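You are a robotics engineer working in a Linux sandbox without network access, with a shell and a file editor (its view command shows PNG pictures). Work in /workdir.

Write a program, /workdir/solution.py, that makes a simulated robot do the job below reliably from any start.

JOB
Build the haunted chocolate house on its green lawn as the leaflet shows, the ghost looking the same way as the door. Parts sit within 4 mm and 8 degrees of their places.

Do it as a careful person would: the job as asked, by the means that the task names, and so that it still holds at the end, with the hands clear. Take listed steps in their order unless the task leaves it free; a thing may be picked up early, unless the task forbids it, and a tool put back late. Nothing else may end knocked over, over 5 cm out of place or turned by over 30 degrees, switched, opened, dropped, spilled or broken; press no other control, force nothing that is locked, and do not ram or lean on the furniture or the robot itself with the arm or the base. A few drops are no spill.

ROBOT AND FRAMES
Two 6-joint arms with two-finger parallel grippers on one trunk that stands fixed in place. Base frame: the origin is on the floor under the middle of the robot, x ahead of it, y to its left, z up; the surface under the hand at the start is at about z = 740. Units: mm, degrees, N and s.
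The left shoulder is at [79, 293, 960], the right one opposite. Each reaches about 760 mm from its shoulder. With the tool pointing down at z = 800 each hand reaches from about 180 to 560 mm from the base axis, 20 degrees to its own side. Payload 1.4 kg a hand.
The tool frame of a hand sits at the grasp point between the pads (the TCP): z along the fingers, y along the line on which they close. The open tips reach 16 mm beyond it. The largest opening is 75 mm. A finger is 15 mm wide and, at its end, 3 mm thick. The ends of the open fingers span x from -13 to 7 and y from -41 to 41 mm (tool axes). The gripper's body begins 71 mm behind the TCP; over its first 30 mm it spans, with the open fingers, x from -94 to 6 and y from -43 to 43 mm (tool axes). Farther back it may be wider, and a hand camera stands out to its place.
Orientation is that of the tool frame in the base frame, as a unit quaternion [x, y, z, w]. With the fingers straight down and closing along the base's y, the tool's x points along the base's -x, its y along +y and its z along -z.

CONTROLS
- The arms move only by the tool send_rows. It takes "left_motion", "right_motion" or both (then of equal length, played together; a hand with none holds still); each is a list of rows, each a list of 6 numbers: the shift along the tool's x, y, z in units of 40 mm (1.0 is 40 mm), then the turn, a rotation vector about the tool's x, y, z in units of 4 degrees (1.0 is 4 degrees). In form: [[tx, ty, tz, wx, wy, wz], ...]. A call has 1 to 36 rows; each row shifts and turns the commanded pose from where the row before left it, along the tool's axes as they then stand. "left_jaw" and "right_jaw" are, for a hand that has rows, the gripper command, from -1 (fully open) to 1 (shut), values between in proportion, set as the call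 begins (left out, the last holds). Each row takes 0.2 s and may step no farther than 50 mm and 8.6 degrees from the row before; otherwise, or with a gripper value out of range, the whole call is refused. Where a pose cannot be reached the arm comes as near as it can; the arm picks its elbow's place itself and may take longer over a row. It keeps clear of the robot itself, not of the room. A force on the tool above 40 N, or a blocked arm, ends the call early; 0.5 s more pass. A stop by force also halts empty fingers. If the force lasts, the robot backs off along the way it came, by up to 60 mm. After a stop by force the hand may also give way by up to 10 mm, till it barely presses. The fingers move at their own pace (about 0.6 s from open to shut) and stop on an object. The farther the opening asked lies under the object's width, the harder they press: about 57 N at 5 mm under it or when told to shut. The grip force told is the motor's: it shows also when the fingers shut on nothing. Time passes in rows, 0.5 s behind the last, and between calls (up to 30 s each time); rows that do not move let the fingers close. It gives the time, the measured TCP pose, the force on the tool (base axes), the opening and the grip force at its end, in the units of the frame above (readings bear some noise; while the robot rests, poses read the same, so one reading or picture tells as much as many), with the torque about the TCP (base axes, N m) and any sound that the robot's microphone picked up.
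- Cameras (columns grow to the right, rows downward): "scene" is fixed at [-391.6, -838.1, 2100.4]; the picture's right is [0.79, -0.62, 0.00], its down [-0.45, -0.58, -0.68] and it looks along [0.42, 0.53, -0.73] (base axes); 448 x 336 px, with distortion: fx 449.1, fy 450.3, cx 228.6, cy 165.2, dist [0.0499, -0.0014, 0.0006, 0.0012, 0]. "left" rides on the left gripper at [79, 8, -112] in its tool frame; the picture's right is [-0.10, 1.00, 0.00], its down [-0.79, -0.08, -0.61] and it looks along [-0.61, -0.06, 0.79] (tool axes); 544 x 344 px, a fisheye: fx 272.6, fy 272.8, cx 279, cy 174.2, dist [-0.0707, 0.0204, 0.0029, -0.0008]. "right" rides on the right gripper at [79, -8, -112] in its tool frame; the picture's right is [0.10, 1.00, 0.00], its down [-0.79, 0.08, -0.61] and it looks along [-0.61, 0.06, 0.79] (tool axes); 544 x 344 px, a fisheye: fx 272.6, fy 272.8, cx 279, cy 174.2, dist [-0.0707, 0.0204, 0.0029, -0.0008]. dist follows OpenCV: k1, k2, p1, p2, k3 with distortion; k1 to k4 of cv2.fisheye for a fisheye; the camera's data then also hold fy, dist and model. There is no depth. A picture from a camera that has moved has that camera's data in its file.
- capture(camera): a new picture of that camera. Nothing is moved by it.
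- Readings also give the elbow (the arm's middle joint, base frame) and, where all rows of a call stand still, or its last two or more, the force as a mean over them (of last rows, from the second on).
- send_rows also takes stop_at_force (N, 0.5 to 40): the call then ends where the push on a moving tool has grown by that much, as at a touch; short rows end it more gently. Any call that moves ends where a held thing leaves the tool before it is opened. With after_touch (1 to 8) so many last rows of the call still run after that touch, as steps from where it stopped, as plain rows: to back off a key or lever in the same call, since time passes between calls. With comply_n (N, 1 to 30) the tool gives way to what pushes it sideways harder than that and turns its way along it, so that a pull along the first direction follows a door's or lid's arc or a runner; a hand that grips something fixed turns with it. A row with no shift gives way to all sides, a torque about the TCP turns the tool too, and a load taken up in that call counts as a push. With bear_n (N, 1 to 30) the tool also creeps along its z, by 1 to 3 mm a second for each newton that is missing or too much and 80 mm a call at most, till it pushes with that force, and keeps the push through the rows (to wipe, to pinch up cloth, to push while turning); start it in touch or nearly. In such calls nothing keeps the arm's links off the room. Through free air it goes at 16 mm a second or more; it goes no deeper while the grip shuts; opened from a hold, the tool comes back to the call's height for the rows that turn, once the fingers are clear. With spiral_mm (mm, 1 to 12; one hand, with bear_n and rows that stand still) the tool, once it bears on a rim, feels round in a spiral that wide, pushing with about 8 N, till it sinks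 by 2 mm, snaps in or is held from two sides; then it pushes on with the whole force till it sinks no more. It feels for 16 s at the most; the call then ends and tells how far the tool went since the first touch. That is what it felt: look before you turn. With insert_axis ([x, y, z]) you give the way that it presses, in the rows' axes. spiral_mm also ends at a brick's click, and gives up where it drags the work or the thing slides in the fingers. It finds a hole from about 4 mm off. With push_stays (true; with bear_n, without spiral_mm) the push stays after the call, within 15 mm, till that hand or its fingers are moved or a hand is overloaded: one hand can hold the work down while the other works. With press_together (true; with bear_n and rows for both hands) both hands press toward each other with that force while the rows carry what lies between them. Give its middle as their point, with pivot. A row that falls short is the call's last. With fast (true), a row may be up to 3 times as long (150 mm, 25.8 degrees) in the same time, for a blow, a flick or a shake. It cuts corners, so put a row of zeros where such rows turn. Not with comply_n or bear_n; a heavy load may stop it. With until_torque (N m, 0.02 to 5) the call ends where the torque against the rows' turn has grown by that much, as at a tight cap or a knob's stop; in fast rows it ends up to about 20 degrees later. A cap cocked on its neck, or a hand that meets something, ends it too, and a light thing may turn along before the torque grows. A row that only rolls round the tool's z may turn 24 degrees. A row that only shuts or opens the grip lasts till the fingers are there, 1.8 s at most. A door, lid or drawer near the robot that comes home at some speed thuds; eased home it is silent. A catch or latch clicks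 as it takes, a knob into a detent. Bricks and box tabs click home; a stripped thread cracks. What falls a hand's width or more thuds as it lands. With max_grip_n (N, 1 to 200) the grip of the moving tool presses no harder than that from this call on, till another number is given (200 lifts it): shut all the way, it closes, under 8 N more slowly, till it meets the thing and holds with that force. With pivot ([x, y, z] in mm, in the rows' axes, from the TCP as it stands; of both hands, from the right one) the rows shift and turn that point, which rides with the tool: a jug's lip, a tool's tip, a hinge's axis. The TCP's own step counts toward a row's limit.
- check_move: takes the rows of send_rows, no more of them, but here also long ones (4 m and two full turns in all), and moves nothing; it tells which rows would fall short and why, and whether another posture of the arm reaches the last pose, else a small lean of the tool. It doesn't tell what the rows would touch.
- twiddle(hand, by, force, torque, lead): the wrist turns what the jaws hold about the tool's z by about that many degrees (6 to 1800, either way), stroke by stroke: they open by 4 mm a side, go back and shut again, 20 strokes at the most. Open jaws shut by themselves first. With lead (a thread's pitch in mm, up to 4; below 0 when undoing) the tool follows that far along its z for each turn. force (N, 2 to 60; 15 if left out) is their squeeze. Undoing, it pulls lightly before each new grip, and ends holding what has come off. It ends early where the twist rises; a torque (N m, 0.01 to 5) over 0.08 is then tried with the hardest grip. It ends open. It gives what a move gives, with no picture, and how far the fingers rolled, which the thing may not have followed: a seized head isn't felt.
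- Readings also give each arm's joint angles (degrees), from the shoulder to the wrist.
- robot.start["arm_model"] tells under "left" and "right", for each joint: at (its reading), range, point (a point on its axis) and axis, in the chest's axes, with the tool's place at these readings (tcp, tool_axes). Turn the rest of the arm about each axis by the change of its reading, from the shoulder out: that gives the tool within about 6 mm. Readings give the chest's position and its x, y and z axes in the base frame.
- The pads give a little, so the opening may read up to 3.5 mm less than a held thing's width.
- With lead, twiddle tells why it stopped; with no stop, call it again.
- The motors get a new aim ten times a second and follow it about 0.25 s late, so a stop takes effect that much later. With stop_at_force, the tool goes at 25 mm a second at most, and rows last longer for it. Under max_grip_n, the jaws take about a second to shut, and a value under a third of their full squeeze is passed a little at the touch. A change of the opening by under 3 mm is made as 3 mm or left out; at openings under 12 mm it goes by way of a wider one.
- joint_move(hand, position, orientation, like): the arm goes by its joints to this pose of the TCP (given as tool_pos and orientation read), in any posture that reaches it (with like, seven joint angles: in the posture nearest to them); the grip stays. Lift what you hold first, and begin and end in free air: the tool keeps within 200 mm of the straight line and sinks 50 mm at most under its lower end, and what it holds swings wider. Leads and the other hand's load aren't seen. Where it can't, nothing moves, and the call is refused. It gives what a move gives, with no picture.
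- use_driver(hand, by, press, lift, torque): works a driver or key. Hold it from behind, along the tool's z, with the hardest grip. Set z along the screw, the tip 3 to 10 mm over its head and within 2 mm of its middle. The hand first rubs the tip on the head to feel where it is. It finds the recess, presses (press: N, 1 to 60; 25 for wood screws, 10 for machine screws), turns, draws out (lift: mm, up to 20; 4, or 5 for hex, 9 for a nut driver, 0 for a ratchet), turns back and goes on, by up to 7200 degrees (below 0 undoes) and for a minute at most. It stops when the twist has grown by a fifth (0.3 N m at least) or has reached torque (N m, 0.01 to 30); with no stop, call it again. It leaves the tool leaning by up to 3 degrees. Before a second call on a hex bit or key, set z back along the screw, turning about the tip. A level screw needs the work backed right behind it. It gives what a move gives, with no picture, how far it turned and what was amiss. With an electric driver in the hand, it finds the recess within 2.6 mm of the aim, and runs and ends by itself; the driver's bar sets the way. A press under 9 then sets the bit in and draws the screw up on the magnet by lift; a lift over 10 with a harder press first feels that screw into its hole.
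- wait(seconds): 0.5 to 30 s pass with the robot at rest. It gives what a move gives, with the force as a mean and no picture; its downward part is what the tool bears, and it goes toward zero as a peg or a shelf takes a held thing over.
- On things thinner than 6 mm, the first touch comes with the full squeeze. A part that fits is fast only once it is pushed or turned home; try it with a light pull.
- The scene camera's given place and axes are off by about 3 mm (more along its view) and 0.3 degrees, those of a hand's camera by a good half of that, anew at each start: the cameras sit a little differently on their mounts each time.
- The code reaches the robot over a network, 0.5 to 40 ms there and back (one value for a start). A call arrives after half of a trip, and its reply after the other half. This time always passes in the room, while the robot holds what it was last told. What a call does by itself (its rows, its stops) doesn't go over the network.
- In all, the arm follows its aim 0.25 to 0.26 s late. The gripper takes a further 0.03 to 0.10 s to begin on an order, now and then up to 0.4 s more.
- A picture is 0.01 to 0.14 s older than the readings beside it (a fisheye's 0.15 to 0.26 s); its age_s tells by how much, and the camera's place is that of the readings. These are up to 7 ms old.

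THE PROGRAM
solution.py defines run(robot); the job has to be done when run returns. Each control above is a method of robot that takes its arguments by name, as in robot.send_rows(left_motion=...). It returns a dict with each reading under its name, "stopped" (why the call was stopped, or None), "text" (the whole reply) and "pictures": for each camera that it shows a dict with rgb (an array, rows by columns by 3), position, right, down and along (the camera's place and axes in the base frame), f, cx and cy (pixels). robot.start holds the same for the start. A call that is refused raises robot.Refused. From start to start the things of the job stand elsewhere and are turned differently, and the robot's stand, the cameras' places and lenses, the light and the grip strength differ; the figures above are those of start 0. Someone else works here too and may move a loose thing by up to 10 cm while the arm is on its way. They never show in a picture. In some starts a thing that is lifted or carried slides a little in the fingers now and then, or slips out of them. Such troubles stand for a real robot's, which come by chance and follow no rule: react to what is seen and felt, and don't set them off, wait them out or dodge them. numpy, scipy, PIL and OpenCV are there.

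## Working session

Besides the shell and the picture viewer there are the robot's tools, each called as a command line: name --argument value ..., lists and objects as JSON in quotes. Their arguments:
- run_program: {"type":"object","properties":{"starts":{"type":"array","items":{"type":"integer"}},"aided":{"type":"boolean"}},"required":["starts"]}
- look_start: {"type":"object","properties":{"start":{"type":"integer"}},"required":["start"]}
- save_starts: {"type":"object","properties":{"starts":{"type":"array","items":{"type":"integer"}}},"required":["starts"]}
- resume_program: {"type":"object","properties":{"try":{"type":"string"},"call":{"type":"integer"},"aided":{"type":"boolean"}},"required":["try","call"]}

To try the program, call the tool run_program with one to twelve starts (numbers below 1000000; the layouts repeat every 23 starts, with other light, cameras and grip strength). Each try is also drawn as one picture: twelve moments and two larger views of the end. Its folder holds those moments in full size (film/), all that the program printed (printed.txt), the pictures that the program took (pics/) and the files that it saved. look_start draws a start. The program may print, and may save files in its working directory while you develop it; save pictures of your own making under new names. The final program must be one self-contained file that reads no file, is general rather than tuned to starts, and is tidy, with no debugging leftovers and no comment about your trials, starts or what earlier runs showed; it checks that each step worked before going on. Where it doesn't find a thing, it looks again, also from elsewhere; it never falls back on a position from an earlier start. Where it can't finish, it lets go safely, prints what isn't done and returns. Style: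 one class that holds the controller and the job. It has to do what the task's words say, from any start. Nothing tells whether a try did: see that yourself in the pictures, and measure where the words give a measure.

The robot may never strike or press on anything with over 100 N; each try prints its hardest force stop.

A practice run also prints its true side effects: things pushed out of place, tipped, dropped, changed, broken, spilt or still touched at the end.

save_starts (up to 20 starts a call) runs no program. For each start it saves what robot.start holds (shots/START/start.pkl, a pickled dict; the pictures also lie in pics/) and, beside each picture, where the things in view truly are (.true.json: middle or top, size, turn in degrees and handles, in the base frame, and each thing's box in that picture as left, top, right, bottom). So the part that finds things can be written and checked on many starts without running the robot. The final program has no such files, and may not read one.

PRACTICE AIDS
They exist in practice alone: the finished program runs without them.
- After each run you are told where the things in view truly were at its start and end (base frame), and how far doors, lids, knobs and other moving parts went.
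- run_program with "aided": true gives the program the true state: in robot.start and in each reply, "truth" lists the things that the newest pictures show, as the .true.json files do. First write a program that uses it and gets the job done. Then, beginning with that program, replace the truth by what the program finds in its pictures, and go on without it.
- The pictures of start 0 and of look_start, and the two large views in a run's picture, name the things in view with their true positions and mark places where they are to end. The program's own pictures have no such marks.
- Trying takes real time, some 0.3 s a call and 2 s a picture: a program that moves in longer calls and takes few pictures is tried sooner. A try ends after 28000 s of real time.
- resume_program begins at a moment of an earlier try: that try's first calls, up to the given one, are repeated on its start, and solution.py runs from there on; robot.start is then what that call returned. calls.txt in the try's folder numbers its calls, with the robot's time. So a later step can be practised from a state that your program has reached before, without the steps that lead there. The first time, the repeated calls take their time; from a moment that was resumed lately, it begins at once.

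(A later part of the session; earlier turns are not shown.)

```bash
cd /workdir; cat src/p4.py
```

```text
    # ------------------------------------------------------------ looking about

    def viewpoints(self, arm, spot, distance):
        """Postures that show a spot in the open part of an arm's picture, each with its cost, heading and lean."""
        headings, leans = (grid.ravel() for grid in np.meshgrid(np.arange(0, 360, 15.0), np.arange(-30, 46, 7.5)))
        sight = apply(arm.mount, distance * unit(np.array([0, -0.27, 1])))[0]
        joints = self.joints_for(arm, shift(*spot) @ turn(Z, headings) @ turn(Y, -leans) @ DOWN @ shift(*-sight))
        room = joint_room(joints)
        costs = 10 / room.clip(1) + length(joints - arm.joints) / 200
        return tuple(values[room > 4] for values in (joints, costs, headings, leans))

    def look_at(self, spot, distance, heading=None, lean=0.0):
        """Takes a picture of a spot, if possible looking towards this heading. Returns None if no hand gets there."""
        options = []
        for arm in self.arms.values():
            joints, costs, headings, leans = self.viewpoints(arm, spot, distance)
            costs += np.abs(leans - lean) / 20 + 0.6 * arm.parked + 9 * bool(arm.held)
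            if heading is not None:
                costs += np.abs((headings - heading + 180) % 360 - 180) / 30
            options += zip(costs, itertools.repeat(arm), joints)
        obstacles = self.obstacles()
        for _, arm, joints in sorted(options, key=lambda option: option[0]):
            if self.clearance(arm, joints[None], OPEN, obstacles, self.load(arm.held, arm.held and arm.held.pose))[0] > 26:
                self.travel(arm, joints, None if arm.held else OPEN)
                return self.look(arm)
        return None

    def watch(self, arm, goal):
        """Has the free arm watch from the side while this one brings its thing to a goal."""
        watcher, thing = self.arms[OTHER[arm.hand]], arm.held
        tool, spot = goal @ np.linalg.inv(thing.pose), apply(goal, thing.shape.middle)[0]
        screens = self.obstacles() + self.body(arm, self.joints_for(arm, tool))
        joints, costs, _, leans = map(np.concatenate, zip(*(self.viewpoints(watcher, spot, distance)
                                                            for distance in (220, 280, 350, 440))))
        eyes = (self.tool_at(watcher, joints) @ watcher.mount)[:, :3, 3]
        marks = apply(goal, thing.shape.corners[(thing.shape.corners @ BEARINGS.T).argmax(0)])
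        sights = marks + (eyes[:, None] - marks) * np.linspace(0.03, 0.75, 25)[:, None, None, None]
        worth = (distances(screens, sights) > 0).all(0).mean(1) * (0.25 + np.abs(unit(eyes - spot) @ tool[:3, 1]))
        costs += np.abs(leans - 25) / 40 - 4 * np.log(worth / length(eyes - spot) + 1e-6)
        obstacles = screens + self.body(arm, arm.joints) + [(thing.shape, self.place(thing))]
        clear = (posture for posture in joints[np.argsort(costs)]
                 if self.clearance(watcher, posture[None], OPEN, obstacles)[0] > 27)
        for posture in itertools.islice(clear, 4):
            if self.route(watcher, self.posture(watcher), posture, required=False) is not None:
                self.travel(watcher, posture, OPEN, alone=False)
                self.watcher = watcher
                self.loosen(thing, self.slack(thing))
                return

    def survey(self):
        """Looks over the whole table, from other sides too while a thing is missing."""
        views = [self.make_view(arm, self.reply['pictures'][arm.hand]) for arm in self.arms.values()]
        for view in views:
            self.calibrate(view)
        wanted = [self.lawn, self.block, *(thing for thing in self.things if thing.kind in LOOSE)]
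        for swing in (0, 50, -50):
            for x, y, heading in SURVEY:
                views.append(self.look_at((x, y, TABLE), 350, heading + swing, 15 * (x > 500)))
            views = [view for view in views if view]
            for thing in wanted:
                if thing.pose is None:
                    self.seek(thing, views)
            if all(thing.pose is not None for thing in wanted):
                break
        memory = self.remember()
        self.seek(self.leaflet, views)
        pose = self.leaflet.pose
        self.restore(memory)
        self.leaflet.pose = pose
        self.find_edge(views)

    def find(self, thing):
        """Finds a thing that is not where it was: first near its last place, then all over the table."""
        spots = [(*self.place(thing)[:2, 3], heading) for heading in (None, 60, -60)] if self.known(thing) else []
        views = []
        for x, y, heading in spots + [(x, y, heading + swing) for swing in (25, -25) for x, y, heading in SURVEY]:
            view = self.look_at((x, y, TABLE), 400 if thing is self.lawn else 330, heading)
            if view:
                views = views[-2:] + [view]
                shown = thing.parent is None and self.known(thing) and not thing.missed
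                if shown and self.try_fit(view, thing, 0.65) >= 0.65 or self.seek(thing, views):
                    return
        raise RuntimeError(f'the {thing.kind} is not to be seen')

    def inspect(self, parts, view=None):
        """Measures how parts stand on the lawn, from other sides too till each has shown well."""
        for heading in (None, 50, -50, 0):
            if not view:
                spot = np.mean([apply(self.place(part), part.shape.middle)[0] for part in parts], 0)
                view = self.look_at(spot, 300, heading, 20)
            for part in parts if view and not self.lawn.missed else ():
                self.track(view, part)
                if part.shown >= 20 and part.support >= 0.55:
                    parts = [other for other in parts if other is not part]
            if not parts:
                return
            view = None

    def find_face(self, ghost):
        """Looks at the ghost from several sides till its face has shown well."""
        for swing in (0, 0, 120, -120, 60, -60, 180):
            if ghost.face.max() > 1.5:
                return
            pose = self.place(ghost)
            front = pose @ turn(Z, FACINGS[ghost.face.argmax()] if ghost.face.max() > 0.2 else swing)
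            self.look_at(pose[:3, 3] + [0, 0, 35], 190, np.degrees(np.arctan2(front[1, 1], front[0, 1])), 22)
            if ghost.missed:
                raise RuntimeError('the ghost is not where it was')

    # ------------------------------------------------------------ handling

    def root(self, thing):
        return thing if thing.parent is None else self.root(thing.parent)

    def nudged(self, thing):
        """Allows for a small shift of whatever a thing stands in."""
        if thing is not None:
            self.loosen(self.root(thing), spread(1, 1, 0, 0, 0, 0.5))

    def take(self, plan):
        """Goes to a thing step by step, making sure that it is still there, and grips it."""
        arm, thing, grasp, way = plan.arm, plan.thing, plan.grasp, plan.start.empty
        root, planned = self.root(thing), self.place(thing) @ grasp.pose

        def aim(share):
            tool = self.place(thing) @ grasp.pose
            change = as_step(between(planned, tool))
            if root.missed or length(change[:3]) > 16 or length(change[3:]) > 8:
                raise RuntimeError(f'the {root.kind} is not where it was')
            return shift(*(share * way)) @ tool

        def failure(words):
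            self.loosen(root, self.slack(root))
            for other in thing.grasps:
                other.failures += 0.7 * (other.point == grasp.point) + 0.3 * (other is grasp)
            return RuntimeError(f'the fingers {words} the {thing.kind}')

        self.travel(arm, self.joints_for(arm, aim(1)), plan.start.gap)
        self.look(arm)
        above = apply(self.place(thing), thing.shape.corners)[:, 2].max() + 23 - planned[2, 3]
        room = (plan.start.gap - grasp.width) / 2
        self.lead(arm, lambda: aim(min(above / way[2], 0.8)), (4, room / 4, 4))
        lag = self.slide(arm, aim(0), 0.3, pressing=True)
        if length(lag[:3]) > 5:
            raise failure('met')
        self.look(arm)
        if length(between(aim(0), self.place(arm.tool))[:3, 3]) > 6:
            raise failure('are not at')
        self.play(arm, [self.posture(arm)], 0.0, pressing=True, max_grip_n=DRAG_GRIP if thing.kind in TRAYS else GRIP)
        self.nudged(thing.parent)
        if not -4.5 < arm.gap - grasp.width < 4:
            self.play(arm, [self.posture(arm)], plan.start.gap, pressing=True)
            raise failure('missed')
        self.hand_over(thing, arm.tool)
        arm.held, arm.grasp = thing, grasp
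        loose = np.array([1, 0, 1, 0, 1, thing.kind in ROUND])
        thing.pose = as_pose(as_step(thing.pose @ grasp.pose) * loose) @ np.linalg.inv(grasp.pose)
        axes = adjoint(np.linalg.inv(thing.pose))
        self.renew(thing, axes * loose @ np.linalg.inv(axes), axes @ spread(0.6, 0.4, 0.6, 0.6, 0.7, 0.6) @ axes.T)

    @staticmethod
    def present_grasp(arm):
        return Record(pose=np.linalg.inv(arm.held.pose), width=arm.grasp.width, spare=arm.grasp.spare)

    def check_hold(self, arm):
        """Makes sure that the thing is still between the fingers."""
        thing = arm.held
        if arm.gap < arm.grasp.width - 5.5:
            self.hand_over(thing, None)
            arm.held, thing.missed = None, True
            raise RuntimeError(f'the {thing.kind} slipped out')

    def look_holding(self, arm):
        """Looks at the held thing and its surroundings, first from the side if the other arm watches."""
        thing = arm.held
        self.check_hold(arm)
        self.loosen(thing, self.slack(thing) / (30 if self.watcher else 400))
        watched = bool(self.watcher and self.look(self.watcher)) and thing.shown >= 20 and thing.support > 0.5
        self.look(arm, trusting=watched and not self.lawn.missed)

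    def carry(self, arm, base, seats):
        """Brings the held thing over the best of its seats on a base (None: the table). Returns that seat."""
        thing = arm.held
        self.leave(arm)
        self.check_hold(arm)
        grasp = self.present_grasp(arm)
        berths = [(self.berth(arm, thing, self.place(base) @ seat, grasp), seat) for seat in seats]
        berth, seat = min((pair for pair in berths if pair[0]), key=lambda pair: pair[0].cost, default=(None, None))
        if not berth:
            return None
        self.travel(arm, self.joints_for(arm, shift(*berth.loaded) @ shift(z=RISE) @ self.place(base) @ seat @ grasp.pose))
        if base:
            self.watch(arm, self.place(base) @ seat)
        self.look_holding(arm)
        return seat

    def site(self, base, seat):
        """The pose of a seat in the room, as long as its base shows where it should."""
        if base and self.root(base).missed:
            raise RuntimeError('the lawn is not where it was')
        return self.place(base) @ seat

    def insert(self, arm, base, seat):
        """Dips one end of the tab or peg into its hole, leads it to the hole's side, rights it and lets it down."""
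        thing = arm.held
        half, depth = FOOT[thing.kind]
        lean = np.degrees(np.arcsin(min(DIP / (2 * half), 0.2)))

        def ends(end, steps):
            """Poses of the foot's low end for steps: along and across the hole, height over its rim, lean."""
            return np.array([self.site(base, seat) @ end @ shift(along, across, depth + height) @ turn(Y, tilt)
                             for along, across, height, tilt in steps])

        def postures(end, steps):
            return self.joints_for(arm, ends(end, steps) @ np.linalg.inv(thing.pose @ end))

        def ease(end):
            joints = postures(end, [(-2, 0, 3, lean), (2, 0, -4, lean)])
            if not joint_room(joints).min() > 0:
                return -FAR
            return min(self.clearance(arm, joints, arm.gap, self.obstacles()).min(), 10) + min(joint_room(joints).min(), 10)

        def press(steps, home=()):
            """Goes through steps of the low end, then of the whole part from its seat. Returns the part's pose from there."""
            poses = [self.site(base, seat) @ as_pose(step) @ np.linalg.inv(thing.pose) for step in home]
            rows = [*(postures(end, steps) if steps else ()), *(self.joints_for(arm, pose) for pose in poses)]
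            self.play(arm, rows + rows[-1:], pressing=True)
            self.loosen(arm.tool, spread(*JOLT / 2))
            self.nudged(base)
            self.look_holding(arm)
            return between(self.site(base, seat), self.place(thing))

        closing = np.degrees(np.arctan2(-thing.pose[1, 0], thing.pose[1, 1])) if thing.kind in ROUND else 0
        end, aside = max((turn(Z, closing + extra) @ shift(half) for extra in (0, 180)), key=ease), 0.0
        down = np.array([0, 0, -1, 0, 0, 0])
        for _ in range(5):
            self.lead(arm, lambda: ends(end, [(-2.5, aside, 4, lean)])[0], (1.5, 0.8, 1.8), end)
            pose = press([(-2.5, aside + wag, height, lean) for wag, height in DIP_STEPS])
            _, across, height = between(end, pose @ end)[:3, 3] - [0, 0, depth]
            if height < -2:
                pose = press([(along, aside, -4, lean) for along in (-1, 0.5, 2, 3)]
                             + [(3, aside, -4, tilt) for tilt in np.linspace(lean, 0, 5)[1:]]
                             + [(2, aside, -6, 0), (1, aside, -8, 0)], [0 * down, 3 * down])
                for push in (4, 7, 10):
                    if 0.8 < pose[2, 3] < depth - 3 * (push > 4):
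                        pose = press([], WIGGLE + push * down)
                if pose[2, 3] < 2.5:
                    return
            else:
                aside = np.clip(aside - 0.5 * across, -1.5, 1.5)
            self.relax(arm)
            self.slide(arm, shift(z=np.clip(depth + 8 - pose[2, 3], 8, 18)) @ self.place(arm.tool), 0.15)
            self.nudged(base)
            self.look_holding(arm)
        raise RuntimeError(f'the {thing.kind} did not go in')

    def set_down(self, arm, base, seat):
        """Lowers the held thing onto the table or, the roof, onto the gables."""
        for height, tolerance in ((RISE, 4), (4, 0.8 if base else 4)):
            self.lead(arm, lambda: shift(z=height) @ self.site(base, seat), (max(tolerance, 1.5), tolerance, 2.5))
        self.slide(arm, shift(z=-1.5) @ self.site(base, seat) @ np.linalg.inv(arm.held.pose), 0.1, pressing=True)

    def let_go(self, arm, base=None, seat=None):
        thing = arm.held
        gap, _ = self.opening(arm, thing, self.place(thing), self.present_grasp(arm))
        self.relax(arm)
        self.play(arm, [self.posture(arm)], gap, pressing=True)
        self.hand_over(thing, base)
        arm.held = None
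        if thing.kind in FOOT and base:
            turned = as_step(between(seat, thing.pose))[5] * (thing.kind in ROUND)
            self.reset(thing, base, seat @ turn(Z, turned), spread(0.4, 0.4, 0.8, 2, 0.7, 0.5))
        elif base:
            self.loosen(thing, spread(1, 1, 1.5, 1, 1, 1))
        else:
            heading = np.degrees(np.arctan2(thing.pose[1, 0], thing.pose[0, 0]))
            self.suppose(thing, shift(*thing.pose[:2, 3], TABLE) @ turn(Z, heading), np.eye(4), 3.0)
        self.leave(arm)
        if base:
            self.inspect([thing], self.watcher and self.look(self.watcher))
        else:
            self.look(arm)

    # ------------------------------------------------------------ the job

    @staticmethod
    def alike(thing, pose):
        """All poses in which a thing looks as it does in this one."""
        step = {'door gable': 360, 'ghost': 360}.get(thing.kind, 15 if thing.kind in ROUND else 180)
        return pose @ turn(Z, np.arange(0, 360, step))

    def seats(self, thing, spot):
        """All poses on its base in which a thing stands right."""
        facing = FACINGS[thing.face.argmax()] if thing.kind == 'ghost' else 0
        return self.alike(thing, shift(*spot[:3]) @ turn(Z, spot[3] - facing))

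    def seated(self, thing, base, spot):
        if thing.parent is not base:
            return False
        for seat in self.seats(thing, spot):
            miss = between(seat, thing.pose)
            turned = as_step(miss)[3:] * [1, 1, thing.kind not in ROUND or thing.kind == 'ghost']
            if length(apply(miss, thing.shape.middle) - thing.shape.middle)[0] < 3 and length(turned) < 5:
                return True
        return False

    def stands(self, thing):
        """Poses on the table with free room for a thing and the fingers."""
        headings = range(0, {'ghost': 360, 'door gable': 360}.get(thing.kind, 1 if thing.kind in ROUND else 180), 30)
        poses = np.array([shift(x, y, TABLE) @ turn(Z, heading)
                          for x in range(240, 601, 40) for y in range(-400, 481, 40) for heading in headings])
        return poses[self.table_room(thing, poses, (1, 0.7, 0.35)) > 30]

    def hand_on(self, thing, goals):
        """Sets a thing down on the table where a hand can take it on to one of its goals."""
        stands, costs = self.stands(thing), [grasp.cost for grasp in thing.grasps]
        resting = self.strain(thing, stands)
        ranks = sum((resting + self.strain(thing, [pose], extra)).min(1)
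                    for pose, extra in ((self.place(thing), costs), (goals[0], self.grasp_costs(thing, goals[0]))))
        for stand in stands[np.argsort(ranks)[:12]]:
            plan = self.plan(thing, [stand], goals, 6) and self.plan(thing, [self.place(thing)], self.alike(thing, stand))
            if plan:
                self.take(plan)
                return self.put(plan.arm, None, self.alike(thing, stand))
        raise RuntimeError(f'no hand can bring the {thing.kind} to its place')

    def put(self, arm, base, seats):
        """Puts the held thing on one of these seats; on the table if the hand can't bring it there."""
        seat = self.carry(arm, base, seats)
        if seat is None:
            base, stands = None, self.stands(arm.held)
            rooms = joint_room(self.joints_for(arm, stands @ np.linalg.inv(arm.held.pose)))
            seat = self.carry(arm, None, stands[np.argsort(-rooms)[:20]])
        if seat is None:
            raise RuntimeError(f'there is no place for the {arm.held.kind}')
        (self.insert if base and arm.held.kind in FOOT else self.set_down)(arm, base, seat)
        self.let_go(arm, base, seat)

    def drag(self, tray, path):
        """Slides a tray along as much of a path as one hand can, by the web between two holes. Returns whether it did."""
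        for count in sorted({int(np.ceil(share * len(path))) for share in (1, 0.8, 0.6, 0.45, 0.3)} - {1}, reverse=True):
            plan = self.plan(tray, path[:count - 1], path[count - 1:count], 5)
            if plan:
                arm = plan.arm
                self.take(plan)
                tools = path[:count] @ np.linalg.inv(tray.pose)
                tools[:, 2, 3] = self.place(arm.tool)[2, 3]
                postures = np.vstack([self.posture(arm), self.joints_for(arm, tools[1:])])
                try:
                    self.play(arm, self.paced(arm, postures, 0.3), pressing=True)
                finally:
                    self.let_go(arm)
                return True
        return False

    def shift_lawn(self):
        """Drags the lawn if the steps left are much easier elsewhere. Returns whether it did."""
        blocks = np.array([shift(-pull) @ self.block.pose for pull in (0, 50, 100)])

        def cost_at(lawns):
            apart = [distances([(self.block.shape, block)], apply(lawns, rim(self.lawn.shape) + [0, 0, 9])).min(1) for block in blocks]
            return (self.effort(lawns, blocks) + [0, DRAG_COST, DRAG_COST + 0.5] + HOPELESS * (np.transpose(apart) < [0, 12, 12])).min(1)

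        return self.drag(self.lawn, self.drag_path(self.lawn, cost_at))

    def draw_block_near(self):
        """Drags the block to where the gables are within reach. Returns whether it did."""
        if self.block_home is None:
            self.block_home = self.block.pose
        return self.drag(self.block, self.drag_path(self.block, lambda blocks: self.effort([self.lawn.pose], blocks)[0]))

    def put_block_back(self):
        """Drags the block back if it stands far from where it stood. Returns whether it did."""
        def away(poses):
            return length(apply(poses, rim(self.block.shape)) - apply(self.block_home, rim(self.block.shape))).mean(-1)

        return (self.block_home is not None and away(self.block.pose) > 30
                and self.drag(self.block, self.drag_path(self.block, lambda blocks: away(blocks) / 4)))

    def advance(self, thing, base, spot):
        """Does the next move that brings a thing nearer to its place."""
        arm = next((arm for arm in self.arms.values() if arm.held is thing), None)
        for root in (self.lawn, self.block if arm is None and thing.parent is self.block else self.lawn, thing):
            if root.parent is None and (root.pose is None or root.missed):
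                self.find(root)
        if arm is None:
            if len(self.family(self.lawn)) == 1 and self.shift_lawn():
                return
            if 'gable' not in thing.kind and self.put_block_back():
                return
            if thing.kind == 'ghost':
                self.find_face(thing)
            goals = self.place(base) @ self.seats(thing, spot)
            plan = self.plan(thing, [self.place(thing)], goals)
            if not plan:
                if thing.parent is self.block and (self.draw_block_near() or self.shift_lawn()):
                    return
                return self.hand_on(thing, goals)
            self.take(plan)
            arm = plan.arm
        self.put(arm, base, self.seats(thing, spot))

    def steps_left(self):
        return [step for step in self.steps if not self.seated(*step)]

    def build(self):
        self.survey()
        while self.steps_left():
            thing, base, spot = self.steps_left()[0]
            thing.attempts += 1
            if thing.attempts > ATTEMPTS:
                print('Not done:', ', '.join(part.kind for part, _, _ in self.steps_left()))
                break
            try:
                self.advance(thing, base, spot)
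            except RuntimeError as trouble:
                print(trouble)
        for arm in self.arms.values():
            self.park(arm)


def run(robot):
    Builder(robot).build()
```

```bash
cd /workdir; cat src/dev.py; cat build.sh res.sh ptall.sh ev.sh; cat pt.py
```

```text
# ================================================================ development add-on
import pickle, time, traceback, os
np.set_printoptions(precision=1, suppress=True, linewidth=200)


_print = print
def print(*a, **k):
    if LOG: 
        with open('log.txt', 'a') as f: _print(*a, file=f)
    else: _print(*a, **k)
LOG = False


class Proxy:
    def __init__(s, robot, n=0):
        s.r, s.start, s.Refused, s.n, s.log, s.truth = robot, robot.start, robot.Refused, n, [], None

    def __getattr__(s, name):
        def call(**k):
            reply = getattr(s.r, name)(**k)
            s.n += 1
            s.truth = reply.get('truth', s.truth)
            s.log.append((s.n, name, k, {a: b for a, b in reply.items() if a != 'pictures'}))
            return reply
        return call


def draw(view, scale=2):
    im = cv2.resize((255 * (view.rgb[:, :, ::-1] / 255.) ** .75).astype(np.uint8), None, fx=scale, fy=scale, interpolation=cv2.INTER_CUBIC)
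    for line, m, q, left in getattr(view, 'fits', []):
        for u, n, mm, qq, l in zip(line.pixels, line.normals, m, q, left):
            p = ((u + (mm - l) * n + .5) * scale - .5)
            c = (0, 255, 0) if qq > .12 and abs(l) < 1 else (0, 255, 255) if qq > .12 else (0, 0, 255)
            cv2.circle(im, (int(round(p[0] * 4)), int(round(p[1] * 4))), 4, c, -1, cv2.LINE_AA, 2)
    return im


class Dev(Builder):
    def say(s, *a):
        print('[%d %.1f]' % (s.robot.n, s.reply['t']), *a, flush=True)

    def checkpoint(s, tag):
        state = {k: v for k, v in vars(s).items() if k not in ('robot', 'reply')}
        state['reply'] = {k: v for k, v in s.reply.items() if k != 'pictures'}
        shapes = [t.shape for t in s.things]
        for t in s.things: t.shape = None
        pickle.dump(state, open('ck%03d_%s.pkl' % (s.robot.n, tag), 'wb'))
        for t, shape in zip(s.things, shapes): t.shape = shape

    def resume(s, path):
        vars(s).update(pickle.load(open(path, 'rb')))
        for t in s.things: t.shape = MODELS[t.kind]
        s.robot.n = int(os.path.basename(path)[2:].split('_')[0])

    def survey(s):
        if not s.robot.n:
            super().survey()
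            s.say('EDGE %.0f' % s.edge)
            s.checkpoint('survey')

    def play(s, arm, postures, gap=None, pressing=False, **options):
        try:
            lag = super().play(arm, postures, gap, pressing, **options)
        except RuntimeError:
            s.say('STOP', arm.hand, s.reply[arm.hand + '_contact_force'], s.reply[arm.hand + '_joint angles'], str(s.reply.get('stopped'))[:200])
            raise
        h = arm.hand
        s.say('  play', h[0], len(postures), 'gap %.1f' % arm.gap, 'lag', s.read_tool(h)[:3, :3] @ lag[:3], lag[3:], 'F', s.reply[h + '_contact_force'],
              [l for l in s.reply['text'].split('\n') if 'sound' in l.lower() or 'short' in l.lower() or 'heard' in l.lower()] or '')
        return lag

    def make_view(s, arm, picture):
        if s.robot.n: s.checkpoint('look')
        return super().make_view(arm, picture)

    def look(s, arm, trusting=False):
        t = time.time()
        view = super().look(arm, trusting)
        cv2.imwrite('ov%03d.jpg' % s.robot.n, draw(view))
        s.say('  look', arm.hand[0], ' '.join('%s%s:%.0f/%d' % ('!' * bool(th.missed), th.kind[:4], 100 * th.support, th.shown) for th in s.things if th.shown and th.kind not in ('leaflet', 'fingertips')), '%.1fs' % (time.time() - t))
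        for hand in s.arms.values():
            th = hand.held
            if th:
                ok = getattr(s, 'aim', None) and s.known(s.aim[0])
                s.say('    in hand', as_step(th.pose @ hand.grasp.pose), *(['to seat', as_step(between(s.place(s.aim[0]) @ s.aim[1], s.place(th)))] if ok else []))
        return view

    def seek(s, thing, views):
        t = time.time()
        found = super().seek(thing, views)
        s.say('seek', thing.kind, '%.2f' % thing.trust, found and as_step(thing.pose), '%.1fs' % (time.time() - t))
        return found

    def take(s, plan):
        g = plan.grasp.pose
        s.aim = None
        s.say('TAKE', plan.thing.kind, plan.arm.hand, 'lean %.0f' % (np.degrees(np.arccos(-g[2, 2])) * np.sign(g[2, 0])), g[:3, 3], 'w', plan.grasp.width, 'gap', plan.start.gap, 'cost %.1f' % plan.cost)
        return super().take(plan)

    def advance(s, thing, base, spot):
        if len(s.steps) - len(s.steps_left()) >= getattr(s, 'until', 99): raise SystemError('enough')
        s.checkpoint('advance')
        super().advance(thing, base, spot)
        if thing.parent is base:
            seat = min(s.seats(thing, spot), key=lambda seat: length(as_step(between(seat, thing.pose))[3:]))
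            s.say('PLACED', thing.kind, as_step(between(seat, thing.pose)), s.seated(thing, base, spot))
            s.tell_truth(thing)

    def tell_truth(s, thing):
        T = s.robot.truth or []
        for lawn in [t for t in T if 'lawn' in t['name']]:
            pose = shift(*lawn['centre'][:2], TABLE) @ turn(Z, lawn['yaw'])
            for t in T:
                if thing.kind in t['name']:
                    p = apply(np.linalg.inv(pose), np.array(t['centre'], float))[0]
                    if abs(p[0]) < 150 and abs(p[1]) < 110:
                        s.say('   truth', t['name'], p, '%.1f' % ((t['yaw'] - lawn['yaw'] + 180) % 360 - 180), t['foot_top_z'])

    def drag(s, tray, path):
        if len(path) > 1:
            s.checkpoint('drag')
            s.say('DRAG', tray.kind, as_step(path[0])[[0, 1, 5]], '->', as_step(path[-1])[[0, 1, 5]], len(path))
        done = super().drag(tray, path)
        if len(path) > 1: s.say('DRAGGED', done, as_step(tray.pose), tray.missed)
        return done

    def watch(s, arm, goal):
        s.checkpoint('watch')
        t = time.time()
        super().watch(arm, goal)
        if s.watcher:
            d = s.place(s.watcher.camera)[:3, 3] - apply(goal, arm.held.shape.middle)[0]
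            s.say('  watch from %.0f side %.2f up %.2f' % (length(d), abs(unit(d) @ (goal @ np.linalg.inv(arm.held.pose))[:3, 1]), unit(d)[2]), '%.1fs' % (time.time() - t))
        else: s.say('NO WATCHER')

    def inspect(s, parts, view=None):
        super().inspect(parts, view)
        s.say('  inspected', ' '.join('%s%s:%.0f/%d' % ('!' * bool(th.missed), th.kind[:4], 100 * th.support, th.shown) for th in parts))

    def calibrate(s, view):
        super().calibrate(view)
        s.say('camera', view.arm.hand, (view.arm.camera.pose @ np.linalg.inv(view.arm.mount))[:3, 3], '%.2f' % s.tips.support)

    def insert(s, arm, base, seat):
        s.aim = base, seat
        s.checkpoint('insert')
        s.say('INSERT', arm.held.kind)
        return super().insert(arm, base, seat)

    def set_down(s, arm, base, seat):
        s.aim = base, seat
        s.checkpoint('setdown')
        s.say('SET DOWN', arm.held.kind)
        return super().set_down(arm, base, seat)


def main(b):
    b.build()


def run(robot):
    global LOG
    LOG = True
    proxy = Proxy(robot)
    if len(robot.start.get('pictures') or {}) < 2:
        proxy.start = pickle.load(open('/workdir/shots/19/start.pkl', 'rb'))
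    b = Dev(proxy)
    b.reply = robot.start
    t = time.time()
    try:
        main(b)
    except SystemError:
        pass
    except Exception:
        print(traceback.format_exc())
    _print('real %.0f s, cpu %.0f s, sim %.0f s, left %d' % (time.time() - t, time.process_time(), b.reply['t'], len(b.steps_left())))
    pickle.dump(b.robot.log, open('calls.pkl', 'wb'))
#!/bin/bash
# ./build.sh [dev]
cd /workdir; cat src/p1.py src/p2.py src/p3.py src/p4.py > solution.py
if [ -n "$1" ]; then cat src/dev.py >> solution.py; fi
if [ -n "$2" ]; then cat $2 >> solution.py; fi
#!/bin/bash
# ./res.sh RUN CKNAME [python statement run after resuming]
cd /workdir; ls runs/$1/$2* | head -3
f=$(ls /workdir/runs/$1/$2* | head -1)
printf 'def main(b):\n    b.resume("%s")\n    %s\n    b.build()\n' "$f" "${3:-pass}" > /tmp/xres.py
./build.sh dev /tmp/xres.py && python3 -c "import ast;ast.parse(open('solution.py').read())"
#!/bin/bash
export OMP_NUM_THREADS=1 OPENBLAS_NUM_THREADS=1
mkdir -p /tmp/pt; echo $@ | tr ' ' '\n' | xargs -P 2 -I{} sh -c 'timeout 250 python3 pt.py {} > /tmp/pt/{}.txt 2>&1 || echo {} TIMEOUT/ERR >> /tmp/pt/{}.txt'
for s in $@; do uniq -c /tmp/pt/$s.txt | tail -12 | cut -c6-; done
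#!/bin/bash
# events only
for r in "$@"; do echo "== $r"; grep -v -E '  play |  look |in hand|to seat|\] seek|   truth|\] camera|INSERT|SET DOWN' runs/$r/log.txt | sed -E 's/ +/ /g; s/\[ /[/g; s/ w [0-9.]+ gap [0-9.]+//; s/\.[0-9]\]/]/' | grep -v -E "^(left|right)[_ ]" | uniq -c | sed -E 's/^ +1 //' | cut -c1-120; done
# planning-only test with a kinematic fake robot and true poses
import pickle,sys,time
for f in ('p1','p2','p3','p4'):
    src=(src if f!='p1' else '')+open(f'src/{f}.py').read()
open('/tmp/sol_pt.py','w').write(src); exec(compile(src,'/tmp/sol_pt.py','exec'))
from truth import truth
np.set_printoptions(precision=1,suppress=True,linewidth=200)
NAMES={'chocolate lawn':'lawn','slotted block':'block','purple roof':'roof','round tower':'tower','purple spire':'spire','chocolate ghost':'ghost','chocolate pumpkin':'pumpkin','leaflet':'leaflet'}
def tpose(t): return shift(t['centre'][0],t['centre'][1],t['foot_top_z'][0])@turn(Z,t['yaw'])
EDGE=[180,280,180,280,180,280,230,280,230,180,180,330,280,330,280,180,280,280,230,230,180,330,180]
class Fake:
    Refused=ValueError
    def __init__(s,st):
        s.start=pickle.load(open(f'shots/{st}/start.pkl','rb'));s.d=dict(s.start);s.t=0;s.calls=0;s.d['stopped']=None;s.d['text']=''
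        s.T={}
        for h in SIDE:
            s.T[h]=shift(*s.d[h+'_tool_pos']);s.T[h][:3,:3]=Rotation.from_quat(s.d[h+'_orientation']).as_matrix()
    def send_rows(s,**k):
        s.calls+=1
        for h in SIDE:
            if h+'_motion' not in k: continue
            for r in k[h+'_motion']:
                r=np.array(r)*ROW
                assert length(r[:3])<50 and length(r[3:])<8.6,r
                s.T[h]=s.T[h]@as_pose(r);s.t+=.2
                q=arm_joints(h,s.T[h])
                if not joint_room(q)>-2: print('   BAD',h,q)
            s.t+=.5
            s.d[h+'_tool_pos']=s.T[h][:3,3];s.d[h+'_orientation']=Rotation.from_matrix(s.T[h][:3,:3]).as_quat()
            if h+'_jaw' in k: s.d[h+'_finger_gap']=s.width-.5 if k[h+'_jaw']>.99 else (1-k[h+'_jaw'])*37.5
        return dict(s.d)
class B(Builder):
    pics=0
    def look(s,arm,trusting=False):
        if not s.resting: s.robot.t+=.5;s.resting=True
        s.pics+=1
        return 1
    def track(s,view,th): th.shown,th.support=50,.9
    def try_fit(s,*a): return .9
    def find_edge(s,views): s.edge=EDGE[s.st]+4
    def watch(s,arm,goal):
        super().watch(arm,goal)
        if s.watcher:
            d = s.place(s.watcher.camera)[:3, 3] - apply(goal, arm.held.shape.middle)[0]
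            s.w.append('%s%.0f/%.1f'%(arm.held.kind[:2],length(d),abs(unit(d) @ (goal @ np.linalg.inv(arm.held.pose))[:3, 1])))
        else: s.w.append(arm.held.kind[:2]+'NONE')
    def make_view(s,*a): return 1
    def calibrate(s,*a): pass
    def seek(s,th,views):
        T=[t for t in s.T if NAMES.get(t['name'])==th.kind]
        if T: s.reset(th,None,tpose(T[0]),spread(1,1,1,1,1,1))
        elif th.kind=='block': s.reset(th,None,shift(505,455,740)@turn(Z,-100),spread(1,1,1,1,1,1))
        elif th.kind=='leaflet': s.reset(th,None,shift(EDGE[s.st]+590,s.lawn.pose[1,3]-35,740)@turn(Z,-92),spread(1,1,1,1,1,1))
        th.face[90]=5
        return True
    def suppose(s,th,*a):
        f=th.face;super().suppose(th,*a);th.face=f
    def take(s,plan):
        s.robot.width=plan.grasp.width;g=plan.grasp.pose
        lean=np.degrees(np.arccos(-g[2,2]))*np.sign(g[2,0])
        s.o.append('%s:%s%+.0f%s/%.0f c%.1f'%(plan.thing.kind[:4],plan.arm.hand[0],lean,'E' if plan.grasp.width==72 else '',plan.start.gap-plan.grasp.width,plan.cost))
        super().take(plan)
    def drag(s,tray,path):
        if len(path)>1:
            d=(path[-1]-path[0])[:2,3];s.o.append('DRAG %s%s'%(tray.kind,np.r_[d,as_step(between(path[0],path[-1]))[5]].round()))
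        done=super().drag(tray,path)
        if len(path)>1 and not done: s.o.append('FAILED')
        return done
if __name__=='__main__':
  for st in map(int,sys.argv[1:]):
    r=Fake(st);b=B(r);b.T=truth(st);b.o=[];b.w=[];b.st=st;t0=time.time()
    import os
    if os.environ.get('NOISE'):
        rng=np.random.default_rng(st+int(os.environ['NOISE']))
        for a in b.arms.values(): a.offsets=rng.normal(0,2,6);a.base.pose=as_pose(rng.normal(0,1,6)*[7,5,5,.3,.3,.3])
    b.build()
    print(st,'sim %.0f s, %d calls, %d pics, cpu %.0f'%(r.t,r.calls,b.pics,time.time()-t0),' '.join(o for o in b.o if not (o[4]==':' and float(o.split('c')[-1])<5.2 and o[:4] not in ('tomb','roof'))),'takes',sum(o[4]==':' for o in b.o),'|',*b.w,flush=True)
```

```bash
cd /workdir; cat asp.py; tail -30 solution.py; ls runs/022_start19 | head -50 | tr '\n' ' '; grep -E 'look|SQUEEZE|TAKE' runs/022_start19/log.txt | tail -30 | cut -c1-150
```

```text
from lk import *
from scipy.optimize import least_squares
def aspect(run,n):
    b,arm=load(run,n);b.say=lambda *a:None
    if b.lawn.pose is None: return None
    os.chdir('/tmp');view=b.look(arm);os.chdir('/workdir')
    if b.lawn.shown<250: return None
    line=b.outline(view,[b.lawn]);m,q=find_edges(view,line.pixels,line.normals,line.inner,line.outer,3);ok=q>.15
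    T=between(b.place(arm.camera),b.lawn.pose);P=line.points[ok];tg=(line.pixels+m[:,None]*line.normals)[ok];N=line.normals[ok]
    def res(x):
        Q=P*[1+x[6]/100,1,1];Q[:,0]+=x[7]/100*P[:,1]
        return ((to_pixels(view.lens,apply(T@as_pose(x[:6]),Q))-tg)*N).sum(1)
    r=least_squares(res,np.zeros(8),loss='cauchy',f_scale=.3)
    return '%d:%.1f/%.1f'%(n,r.x[6],r.x[7])
for run in sys.argv[1:]:
    ns=sorted(int(os.path.basename(f)[2:].split('_')[0]) for f in glob.glob(f'runs/{run}/ck*_look.pkl'));ns=[n for n in ns if n<125]
    print(run,*[a for a in (aspect(run,n) for n in ns[8:16]+ns[16::3]) if a])
def squeeze(b, thing, pick=None):
    global GRIP, DRAG_GRIP
    GRIP = DRAG_GRIP = 5.0
    every = thing.grasps
    if pick: thing.grasps = [g for g in every if g.point == pick]
    plan = b.plan(thing, [b.place(thing)], [b.place(thing)])
    thing.grasps = every
    if not plan: return b.say('NOPLAN', thing.kind, pick)
    parent = thing.parent
    try: b.take(plan)
    except RuntimeError as e: return b.say('FAIL', e)
    arm = plan.arm; out = []
    def grip(n):
        b.play(arm, [b.posture(arm)], arm.gap + 5, pressing=True)
        b.play(arm, [b.posture(arm)] * 8, 0.0, pressing=True, max_grip_n=n)
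        b.take_readings(b.robot.wait(seconds=2)); out.append('%d:%.1f(%.0f)' % (n, arm.gap, b.reply[arm.hand + '_grip_force']))
    for n in (5, 15, 5, 30, 5, 60, 5): grip(n)
    b.say('SQUEEZE', thing.kind, pick, *out)
    b.play(arm, [b.posture(arm)], plan.start.gap, pressing=True)
    b.hand_over(thing, parent); arm.held = None; b.nudged(thing); b.leave(arm)

def main(b):
    b.survey()
    T = {t.kind: t for t in b.things}
    if b.edge > 260:
        for k in ('side wall', 'ghost', 'pumpkin', 'tower'): squeeze(b, T[k])
    elif b.edge > 210:
        squeeze(b, b.lawn, (84.3, -11.6, 16)); squeeze(b, b.lawn, (46, 32, 16)); squeeze(b, b.lawn, (112, -48, 16))
    else:
        for k in ('roof', 'spire', 'tombstone', 'door gable'): squeeze(b, T[k])
calls.pkl calls.txt ck004_look.pkl ck007_look.pkl ck010_look.pkl ck013_look.pkl ck017_look.pkl ck020_look.pkl ck023_look.pkl ck026_look.pkl ck026_survey.pkl ck029_look.pkl ck032_look.pkl ck035_look.pkl ck062_look.pkl ck065_look.pkl ck068_look.pkl ck071_look.pkl ck074_look.pkl ck101_look.pkl ck104_look.pkl ck107_look.pkl film film.png log.txt ov004.jpg ov007.jpg ov010.jpg ov013.jpg ov017.jpg ov020.jpg ov023.jpg ov026.jpg ov029.jpg ov032.jpg ov035.jpg ov062.jpg ov065.jpg ov068.jpg ov071.jpg ov074.jpg ov101.jpg ov104.jpg ov107.jpg pics printed.txt solution.py [4 7.3]   look r  2.8s
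[7 10.6]   look r  2.5s
[10 14.3]   look r  3.0s
[13 17.7]   look r  2.0s
[17 26.6]   look l  2.1s
[20 29.9]   look l  2.6s
[23 34.2]   look l  2.8s
[26 38.2]   look l  2.3s
[26 38.2] TAKE lawn left lean -16 [ 79.8 -12.   25.9] w 51 gap 66.0 cost 3.6
[29 50.3]   look l lawn:85/323 roof:88/67 spir:98/45 pump:100/16 2.7s
[32 53.5]   look l lawn:90/319 roof:87/23 spir:90/49 2.3s
[35 56.2]   look l lawn:90/354 roof:93/14 spir:92/48 2.4s
[57 101.0] SQUEEZE lawn (84.3, -11.6, 16) 5:47.3(6) 15:47.2(12) 5:47.4(6) 30:46.4(29) 5:47.1(5) 60:45.9(50) 5:46.9(6)
[59 104.5] TAKE lawn left lean -16 [46.  27.5 25.9] w 31 gap 36.0 cost 5.3
[62 108.9]   look l lawn:81/461 side:100/2 door:97/33 moon:89/37 roof:88/90 2.3s
[65 112.0]   look l lawn:94/430 door:100/7 moon:88/25 roof:75/69 2.8s
[68 114.5]   look l lawn:95/438 door:100/7 moon:88/25 roof:75/68 2.0s
[71 116.7]   look l lawn:94/433 door:100/7 moon:89/27 roof:75/71 2.1s
[74 119.4]   look l lawn:95/455 door:100/6 moon:95/22 roof:72/65 2.5s
[96 162.4] SQUEEZE lawn (46, 32, 16) 5:30.4(7) 15:28.6(11) 5:30.2(4) 30:28.1(29) 5:29.8(3) 60:27.8(52) 5:28.5(8)
[98 165.9] TAKE lawn left lean -16 [112.  -52.5  25.9] w 26 gap 40.0 cost 4.1
[101 168.8]   look l lawn:95/529 side:100/6 door:75/28 moon:92/36 roof:76/125 2.8s
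[104 171.8]   look l lawn:96/475 door:75/12 moon:90/21 roof:98/123 2.4s
[107 174.8]   look l lawn:94/440 door:100/6 moon:85/20 roof:98/126 2.4s
[129 218.6] SQUEEZE lawn (112, -48, 16) 5:26.1(5) 15:23.8(9) 5:24.5(6) 30:23.2(30) 5:23.8(5) 60:23.2(51) 5:24.8(4)
```

```bash
cd /workdir; sed -i 's/EDGE=\[180,280,180,280,180,280,230,280,230,180,180,330,280,/EDGE=[180,280,180,280,180,280,230,280,230,180,180,330,180,/' pt.py; cat lk.py; cat mv.py; cat ii.py
```

```text
# offline replay of one look: python3 lk.py RUN N [x0 y0 x1 y1 scale]
import pickle,sys,json,glob
src=''.join(open(f'src/{f}.py').read() for f in ('p1','p2','p3','p4','dev'))
open('/tmp/sol_lk.py','w').write(src); exec(compile(src,'/tmp/sol_lk.py','exec'))
from PIL import Image
def pics(run): return sorted(glob.glob(f'runs/{run}/pics/*.png'),key=lambda f:int(os.path.basename(f).split('_')[0]))
def picture(run,n):
    log=pickle.load(open(f'runs/{run}/calls.pkl','rb'))
    caps=[c for c in log if c[1]=='capture']
    k=[c[0] for c in caps].index(n); cam=caps[k][2]['camera']
    files=pics(run)
    files=files[len(files)-len(caps):]
    d=json.load(open(files[k][:-4]+'.json')); d['rgb']=np.array(Image.open(files[k]).convert('RGB'))
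    last=[c for c in log if c[0]<n and c[1]!='capture']
    return cam,d,(last[-1][3] if last else None),caps[k][3]
class R:
    Refused=ValueError
    def __init__(s,run,n):
        s.cam,s.pic,s.last,s.cap=picture(run,n)
        s.start=pickle.load(open('shots/19/start.pkl','rb'))
    def capture(s,camera): return dict(s.cap,pictures={camera:s.pic})
def load(run,n):
    r=R(run,n);b=Dev(Proxy(r));b.resume(f'runs/{run}/ck{n:03d}_look.pkl');b.robot.n=n-1;b.reply=r.last or b.reply;b.checkpoint=lambda t:None
    return b,b.arms[r.cam]
if __name__=='__main__':
    run,n=sys.argv[1],int(sys.argv[2]);b,arm=load(run,n)
    os.chdir('/tmp');view=b.look(arm)
    a=[int(v) for v in sys.argv[3:]] or [0,0,544,344,2]
    k=a[4];im=draw(view,k)[a[1]*k:a[3]*k,a[0]*k:a[2]*k]
    if len(sys.argv)>3:
        view.fits=[];im=np.hstack([im,draw(view,k)[a[1]*k:a[3]*k,a[0]*k:a[2]*k]])
    cv2.imwrite('/tmp/lk.png',im)
# when did placed things truly move on the lawn (aided runs)
import pickle,sys,numpy as np
for run in sys.argv[1:]:
    print('==',run);log=pickle.load(open(f'runs/{run}/calls.pkl','rb'));last={};lawn=None;out=[]
    for c in log:
        T=c[3].get('truth') or []
        if c[1]!='capture': continue
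        L=[t for t in T if 'lawn' in t['name']]
        if not L: continue
        lawn=L[0];a=np.radians(lawn['yaw']);R=np.array([[np.cos(a),np.sin(a)],[-np.sin(a),np.cos(a)]])
        if 'lawn' not in last or np.abs(np.array([*lawn['centre'][:2],lawn['yaw']])-last['lawn']).max()>3:
            last['lawn']=np.array([*lawn['centre'][:2],lawn['yaw']]);out.append('%d:LAWN%s'%(c[0],last['lawn'].round().astype(int)))
        for t in T:
            if t['name'] in ('purple roof','moon gable','door gable'):
                p=np.r_[R@(np.array(t['centre'][:2])-lawn['centre'][:2]),t['centre'][2]]
                if abs(p[0]+25)<25 and abs(p[1]-22)<70 and p[2]<(857 if 'roof' in t['name'] else 807):
                    if t['name'] not in last or np.abs(p-last[t['name']]).max()>2:
                        last[t['name']]=p;out.append('%d:%s(%.0f %.0f %.0f)'%(c[0],t['name'].replace('purple ','')[:4],*p))
    print(' '.join(out))
import sys,re
run,n0,n1=sys.argv[1],int(sys.argv[2]),int(sys.argv[3]);row='';k=0
for l in open(f'runs/{run}/log.txt'):
    m=re.match(r'\[(\d+) ',l)
    if not m: 
        if row and n0<=n<=n1: row+=' '+l.strip()[:40]
        continue
    n=int(m[1])
    if not n0<=n<=n1: continue
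    l=re.sub(r' +',' ',l).replace('[ ','[').replace('. ',' ').replace('-0 ','0 ')
    p=re.search(r'play (.) (\d+) gap \S+ lag \[(.*?)\] \[(.*?)\] F \[(.*?)\]',l)
    if p:
        if row: print(row)
        row='%d %s%s F%s'%(n,p[1],p[2],[round(float(v)) for v in p[5].split(',')]);row=row.replace(', ',' ');continue
    p=re.search(r'look (.) (.*)',l)
    if p:
        a=re.findall(r'!?\w+:(\d+/\d+)',p[2]);kind=sys.argv[4];own=re.findall(r'!?'+kind+r':\d+/\d+',p[2]);la=re.findall(r'!?lawn:(\d+)/',p[2])
        row+=' | %s L%s %s'%(p[1],''.join(la),','.join(o.split(':')[1] for o in own));continue
    p=re.search(r'to seat \[(.*?)\]',l)
    if p: row+=' ('+p[1]+')';continue
    if 'in hand' not in l and 'truth' not in l: row+=' '+l.strip()[l.find(']')+1:60]
print(row)
```

```bash
cd /workdir; cp -r src old/src_c8; cat ed.py; python3 - <<'E'
from ed import F
F('p2').sub("""             ((84.3, -11.6, 16), (5.7, 185.7), 51, 15, 0), ((112, -48, 16), EDGES, 26, 14, 0.3),
             ((88, -72, 16), FACES, 26, 14, 0.3)],""","""             ((84.3, -11.6, 16), (5.7, 185.7), 51, 15, 0)],""")
F('p2').sub("GRIP, DRAG_GRIP = 30.0, 60.0","GRIP, DRAG_GRIP = 30.0, 45.0")
E
time ./ptall.sh $(seq 0 22) | cut -d'|' -f1 | cut -c1-260
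```

```text
class F:
    def __init__(s,name): s.f=f'/workdir/src/{name}.py' if '.' not in name else name;s.p=open(s.f).read()
    def sub(s,a,b):
        assert s.p.count(a)==1,(a,s.p.count(a));s.p=s.p.replace(a,b);open(s.f,'w').write(s.p);return s
    def cut(s,a,b,new):
        i=s.p.index(a);j=s.p.index(b,i);s.p=s.p[:i]+new+s.p[j:];open(s.f,'w').write(s.p);return s
 1 0 sim 452 s, 165 calls, 138 pics, cpu 9 roof:r-40/24 c6.0 tomb:l-48/24 c6.4 tomb:l+8/24 c3.9 pump:r-48/24 c5.8 takes 11 
 1 1 sim 540 s, 199 calls, 154 pics, cpu 11 DRAG lawn[-80.   0. -80.] DRAG block[-120.    0.    0.] DRAG block[80.  0.  0.] DRAG block[40.  0. -0.] roof:r-32/24 c4.4 tomb:l-48/24 c6.2 tomb:l+8/24 c4.0 pump:r+8/24 c6.3 takes 15 
 1 2 sim 493 s, 181 calls, 146 pics, cpu 9 DRAG block[-60.   0.   0.] DRAG block[60.  0. -0.] roof:l-48/24 c6.3 tomb:l+16/24 c4.0 tomb:l+0/24 c4.3 takes 13 
 1 3 sim 474 s, 167 calls, 138 pics, cpu 10 roof:r-56/24 c6.1 tomb:l+32/24 c6.2 tomb:l+8/24 c3.9 takes 11 
 1 4 sim 507 s, 174 calls, 142 pics, cpu 12 DRAG lawn[-40.   0.  60.] roof:r-16/24 c3.4 tomb:l+16/24 c3.9 tomb:l+0/24 c4.4 pump:l+0/24 c5.8 ghos:l+32/6 c8.3 takes 12 
 1 5 sim 485 s, 173 calls, 142 pics, cpu 9 DRAG lawn[-120.    0.   -0.] moon:l-40/24 c5.3 roof:r-48/24 c5.2 tomb:l+16/24 c4.3 tomb:l+0/24 c4.4 pump:l-8/24 c7.0 ghos:r-40/24 c6.3 takes 12 
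 1 6 sim 496 s, 173 calls, 142 pics, cpu 10 DRAG lawn[-80. -40. -80.] roof:r-48/24 c5.3 tomb:l+16/24 c4.0 tomb:l+0/24 c4.5 takes 12 
 1 7 sim 519 s, 186 calls, 149 pics, cpu 12 DRAG lawn[-80. -40.   0.] roof:r-48/24 c5.2 tomb:l+16/24 c4.0 tomb:l+0/24 c4.5 takes 13 
 1 8 sim 532 s, 194 calls, 153 pics, cpu 11 DRAG block[-80. -20.  10.] DRAG block[ 80.  20. -10.] roof:l-32/24 c4.1 towe:l-48/24 c5.4 tomb:l+16/24 c4.1 tomb:l+0/24 c4.5 pump:r-48/24 c5.9 takes 14 
 1 9 sim 467 s, 165 calls, 138 pics, cpu 10 roof:r-40/24 c4.8 tomb:l+32/24 c6.1 tomb:l+8/24 c4.0 takes 11 
 1 10 sim 477 s, 173 calls, 142 pics, cpu 11 DRAG lawn[-40. -40. -20.] roof:r-16/24 c3.3 tomb:l+16/24 c4.6 tomb:l+0/24 c4.4 pump:r-8/24 c7.0 takes 12 
 1 11 sim 556 s, 199 calls, 154 pics, cpu 12 DRAG lawn[-80. -40. 160.] DRAG lawn[-40.   0.  40.] DRAG block[-100.   20.   80.] bloc:l+8/5 c14.8 DRAG block[ 80. -20. -80.] bloc:l+8/5 c14.9 roof:r-56/24 c6.0 tomb:l-48/24 c6.2 tomb:l+8/24 c4.2 takes 15 
 1 12 sim 493 s, 173 calls, 142 pics, cpu 10 DRAG lawn[-80. -40.  80.] lawn:l-8/5 c5.3 roof:r-32/24 c5.9 tomb:l+16/24 c4.0 tomb:l+8/24 c4.1 takes 12 
 1 13 sim 499 s, 174 calls, 142 pics, cpu 8 DRAG lawn[-80. -40.   0.] moon:l-56/24 c6.7 roof:l-56/24 c6.4 tomb:l-48/24 c6.2 tomb:l+0/24 c4.8 takes 12 
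 1 14 sim 521 s, 190 calls, 150 pics, cpu 11 DRAG lawn[-40.  40.  80.] DRAG block[-40.   0. -20.] DRAG block[40.  0. 20.] roof:r-48/24 c5.4 tomb:l+16/24 c4.1 tomb:l+0/24 c4.5 pump:l-48/24 c5.8 takes 14 
 1 15 sim 474 s, 165 calls, 138 pics, cpu 9 roof:l-40/24 c4.6 tomb:l+16/24 c3.9 tomb:l+0/24 c4.5 takes 11 
 1 16 sim 566 s, 213 calls, 161 pics, cpu 13 DRAG lawn[-40.  40.  60.] DRAG block[-120.   20.   -0.] DRAG block[ 80. -20.  -0.] DRAG block[40.  0. -0.] roof:r-40/24 c6.7 tomb:l-48/24 c6.3 tomb:l+8/24 c4.0 pump:r+0/24 c6.0 ghos:r-56/24 c6.6 takes 16 
 1 17 sim 538 s, 199 calls, 154 pics, cpu 12 DRAG lawn[-40. -40. 140.] lawn:l-40/5 c7.1 DRAG lawn[-40.   0.  20.] DRAG block[-40.   0.  20.] DRAG block[ 40.   0. -20.] roof:r-48/24 c5.8 tomb:l+16/24 c4.3 tomb:l-32/24 c4.7 takes 15 
 1 18 sim 462 s, 165 calls, 138 pics, cpu 8 moon:l-40/24 c5.6 roof:r-32/24 c4.4 tomb:l+16/24 c4.0 tomb:l+0/24 c4.5 takes 11 
 1 19 sim 460 s, 165 calls, 138 pics, cpu 9 roof:r-32/24 c4.2 tomb:l-48/24 c6.9 tomb:l+16/24 c4.7 takes 11 
 1 20 sim 474 s, 173 calls, 142 pics, cpu 10 DRAG lawn[-40.   0. -20.] roof:r-24/24 c3.6 tomb:l+16/24 c3.9 tomb:l+0/24 c4.3 takes 12 
 1 21 sim 524 s, 190 calls, 150 pics, cpu 10 DRAG lawn[-40.   0.  -0.] DRAG block[-60.  40.  70.] DRAG block[ 60. -40. -70.] roof:r-56/24 c6.2 towe:r-72/24 c7.9 tomb:l+16/24 c4.2 tomb:l+0/24 c4.4 pump:r-56/24 c6.7 ghos:l-24/24 c5.4 takes 14 
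 1 22 sim 481 s, 173 calls, 142 pics, cpu 11 DRAG lawn[-80.  40.  40.] roof:r-24/24 c3.5 tomb:l+16/24 c3.9 tomb:l+0/24 c4.6 pump:l+0/24 c5.7 takes 12 
real	2m12.206s
user	4m5.516s
sys	0m5.542s
```

```bash
cd /workdir; cat st.py; python3 st.py 021 2>&1 | cut -c1-260 | awk '{k=$1; c[k]++; if (c[k]<=4) print}' | head -50
```

```text
# all calls that stopped or fell short
import pickle,sys,glob
for run in sorted(glob.glob('runs/'+sys.argv[1]+'*')):
    log=pickle.load(open(run+'/calls.pkl','rb'));seen=set()
    for c in log:
        t=c[3].get('text','')
        if c[1]=='send_rows' and (c[3].get('stopped') or 'out of reach' in t or 'thud' in t or 'sound' in t.lower()):
            h='left' if 'left_motion' in c[2] else 'right'
            l=' '.join(x for x in t.split('\n') if not x.startswith(('left_','right_','t:','chest')))
            if l[-60:] in seen: continue
            seen.add(l[-60:]);print(run[5:],c[0],h,len(c[2][h+'_motion']),c[3][h+'_tool_pos'],[round(v) for v in c[3][h+'_joint angles']],l[:330])
021_start12 106 right 23 [119.3, 79.1, 973.6] [91, 14, 0, 92, 60, 126, 74] right hand out of reach, approached as far as the arm can: row 21 (row 21: the arm would meet the robot's body; short by 8.0 mm and 1.0 degrees) right joints allow a turn about the tool
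021_start12 314 left 13 [399.3, 97.5, 833.9] [44, 34, 0, 155, -86, 126, 10] left joints allow a turn about the tool's z of: [70.0, -20.0] stops so far: 1, the hardest at 42 N stopped in row 13 (left hand): the force on the tool passed its limit at 42 N (the re
021_start13 61 left 6 [497.8, 490.5, 827.5] [-21, 44, 0, 78, 44, 108, 52] left joints allow a turn about the tool's z of: [180.0, -60.0] stops so far: 1, the hardest at 44 N stopped in row 6 (left hand): the force on the tool passed its limit at 44 N (the read
021_start19 515 left 7 [399.9, 1.9, 813.1] [53, 45, 0, 86, 46, 108, -91] left hand out of reach, approached as far as the arm can: row 5 (row 5: the arm would meet the other arm; short by 9.0 mm and 0.0 degrees) left joints allow a turn about the tool's z of: 
021_start20 369 right 17 [383.3, -319.5, 918.2] [4, 5, 0, 114, 46, 116, 56] right joints allow a turn about the tool's z of: [60.0, -180.0] stopped in row 4 (right hand): the held thing left the tool; the commanded pose is now the measured one
```

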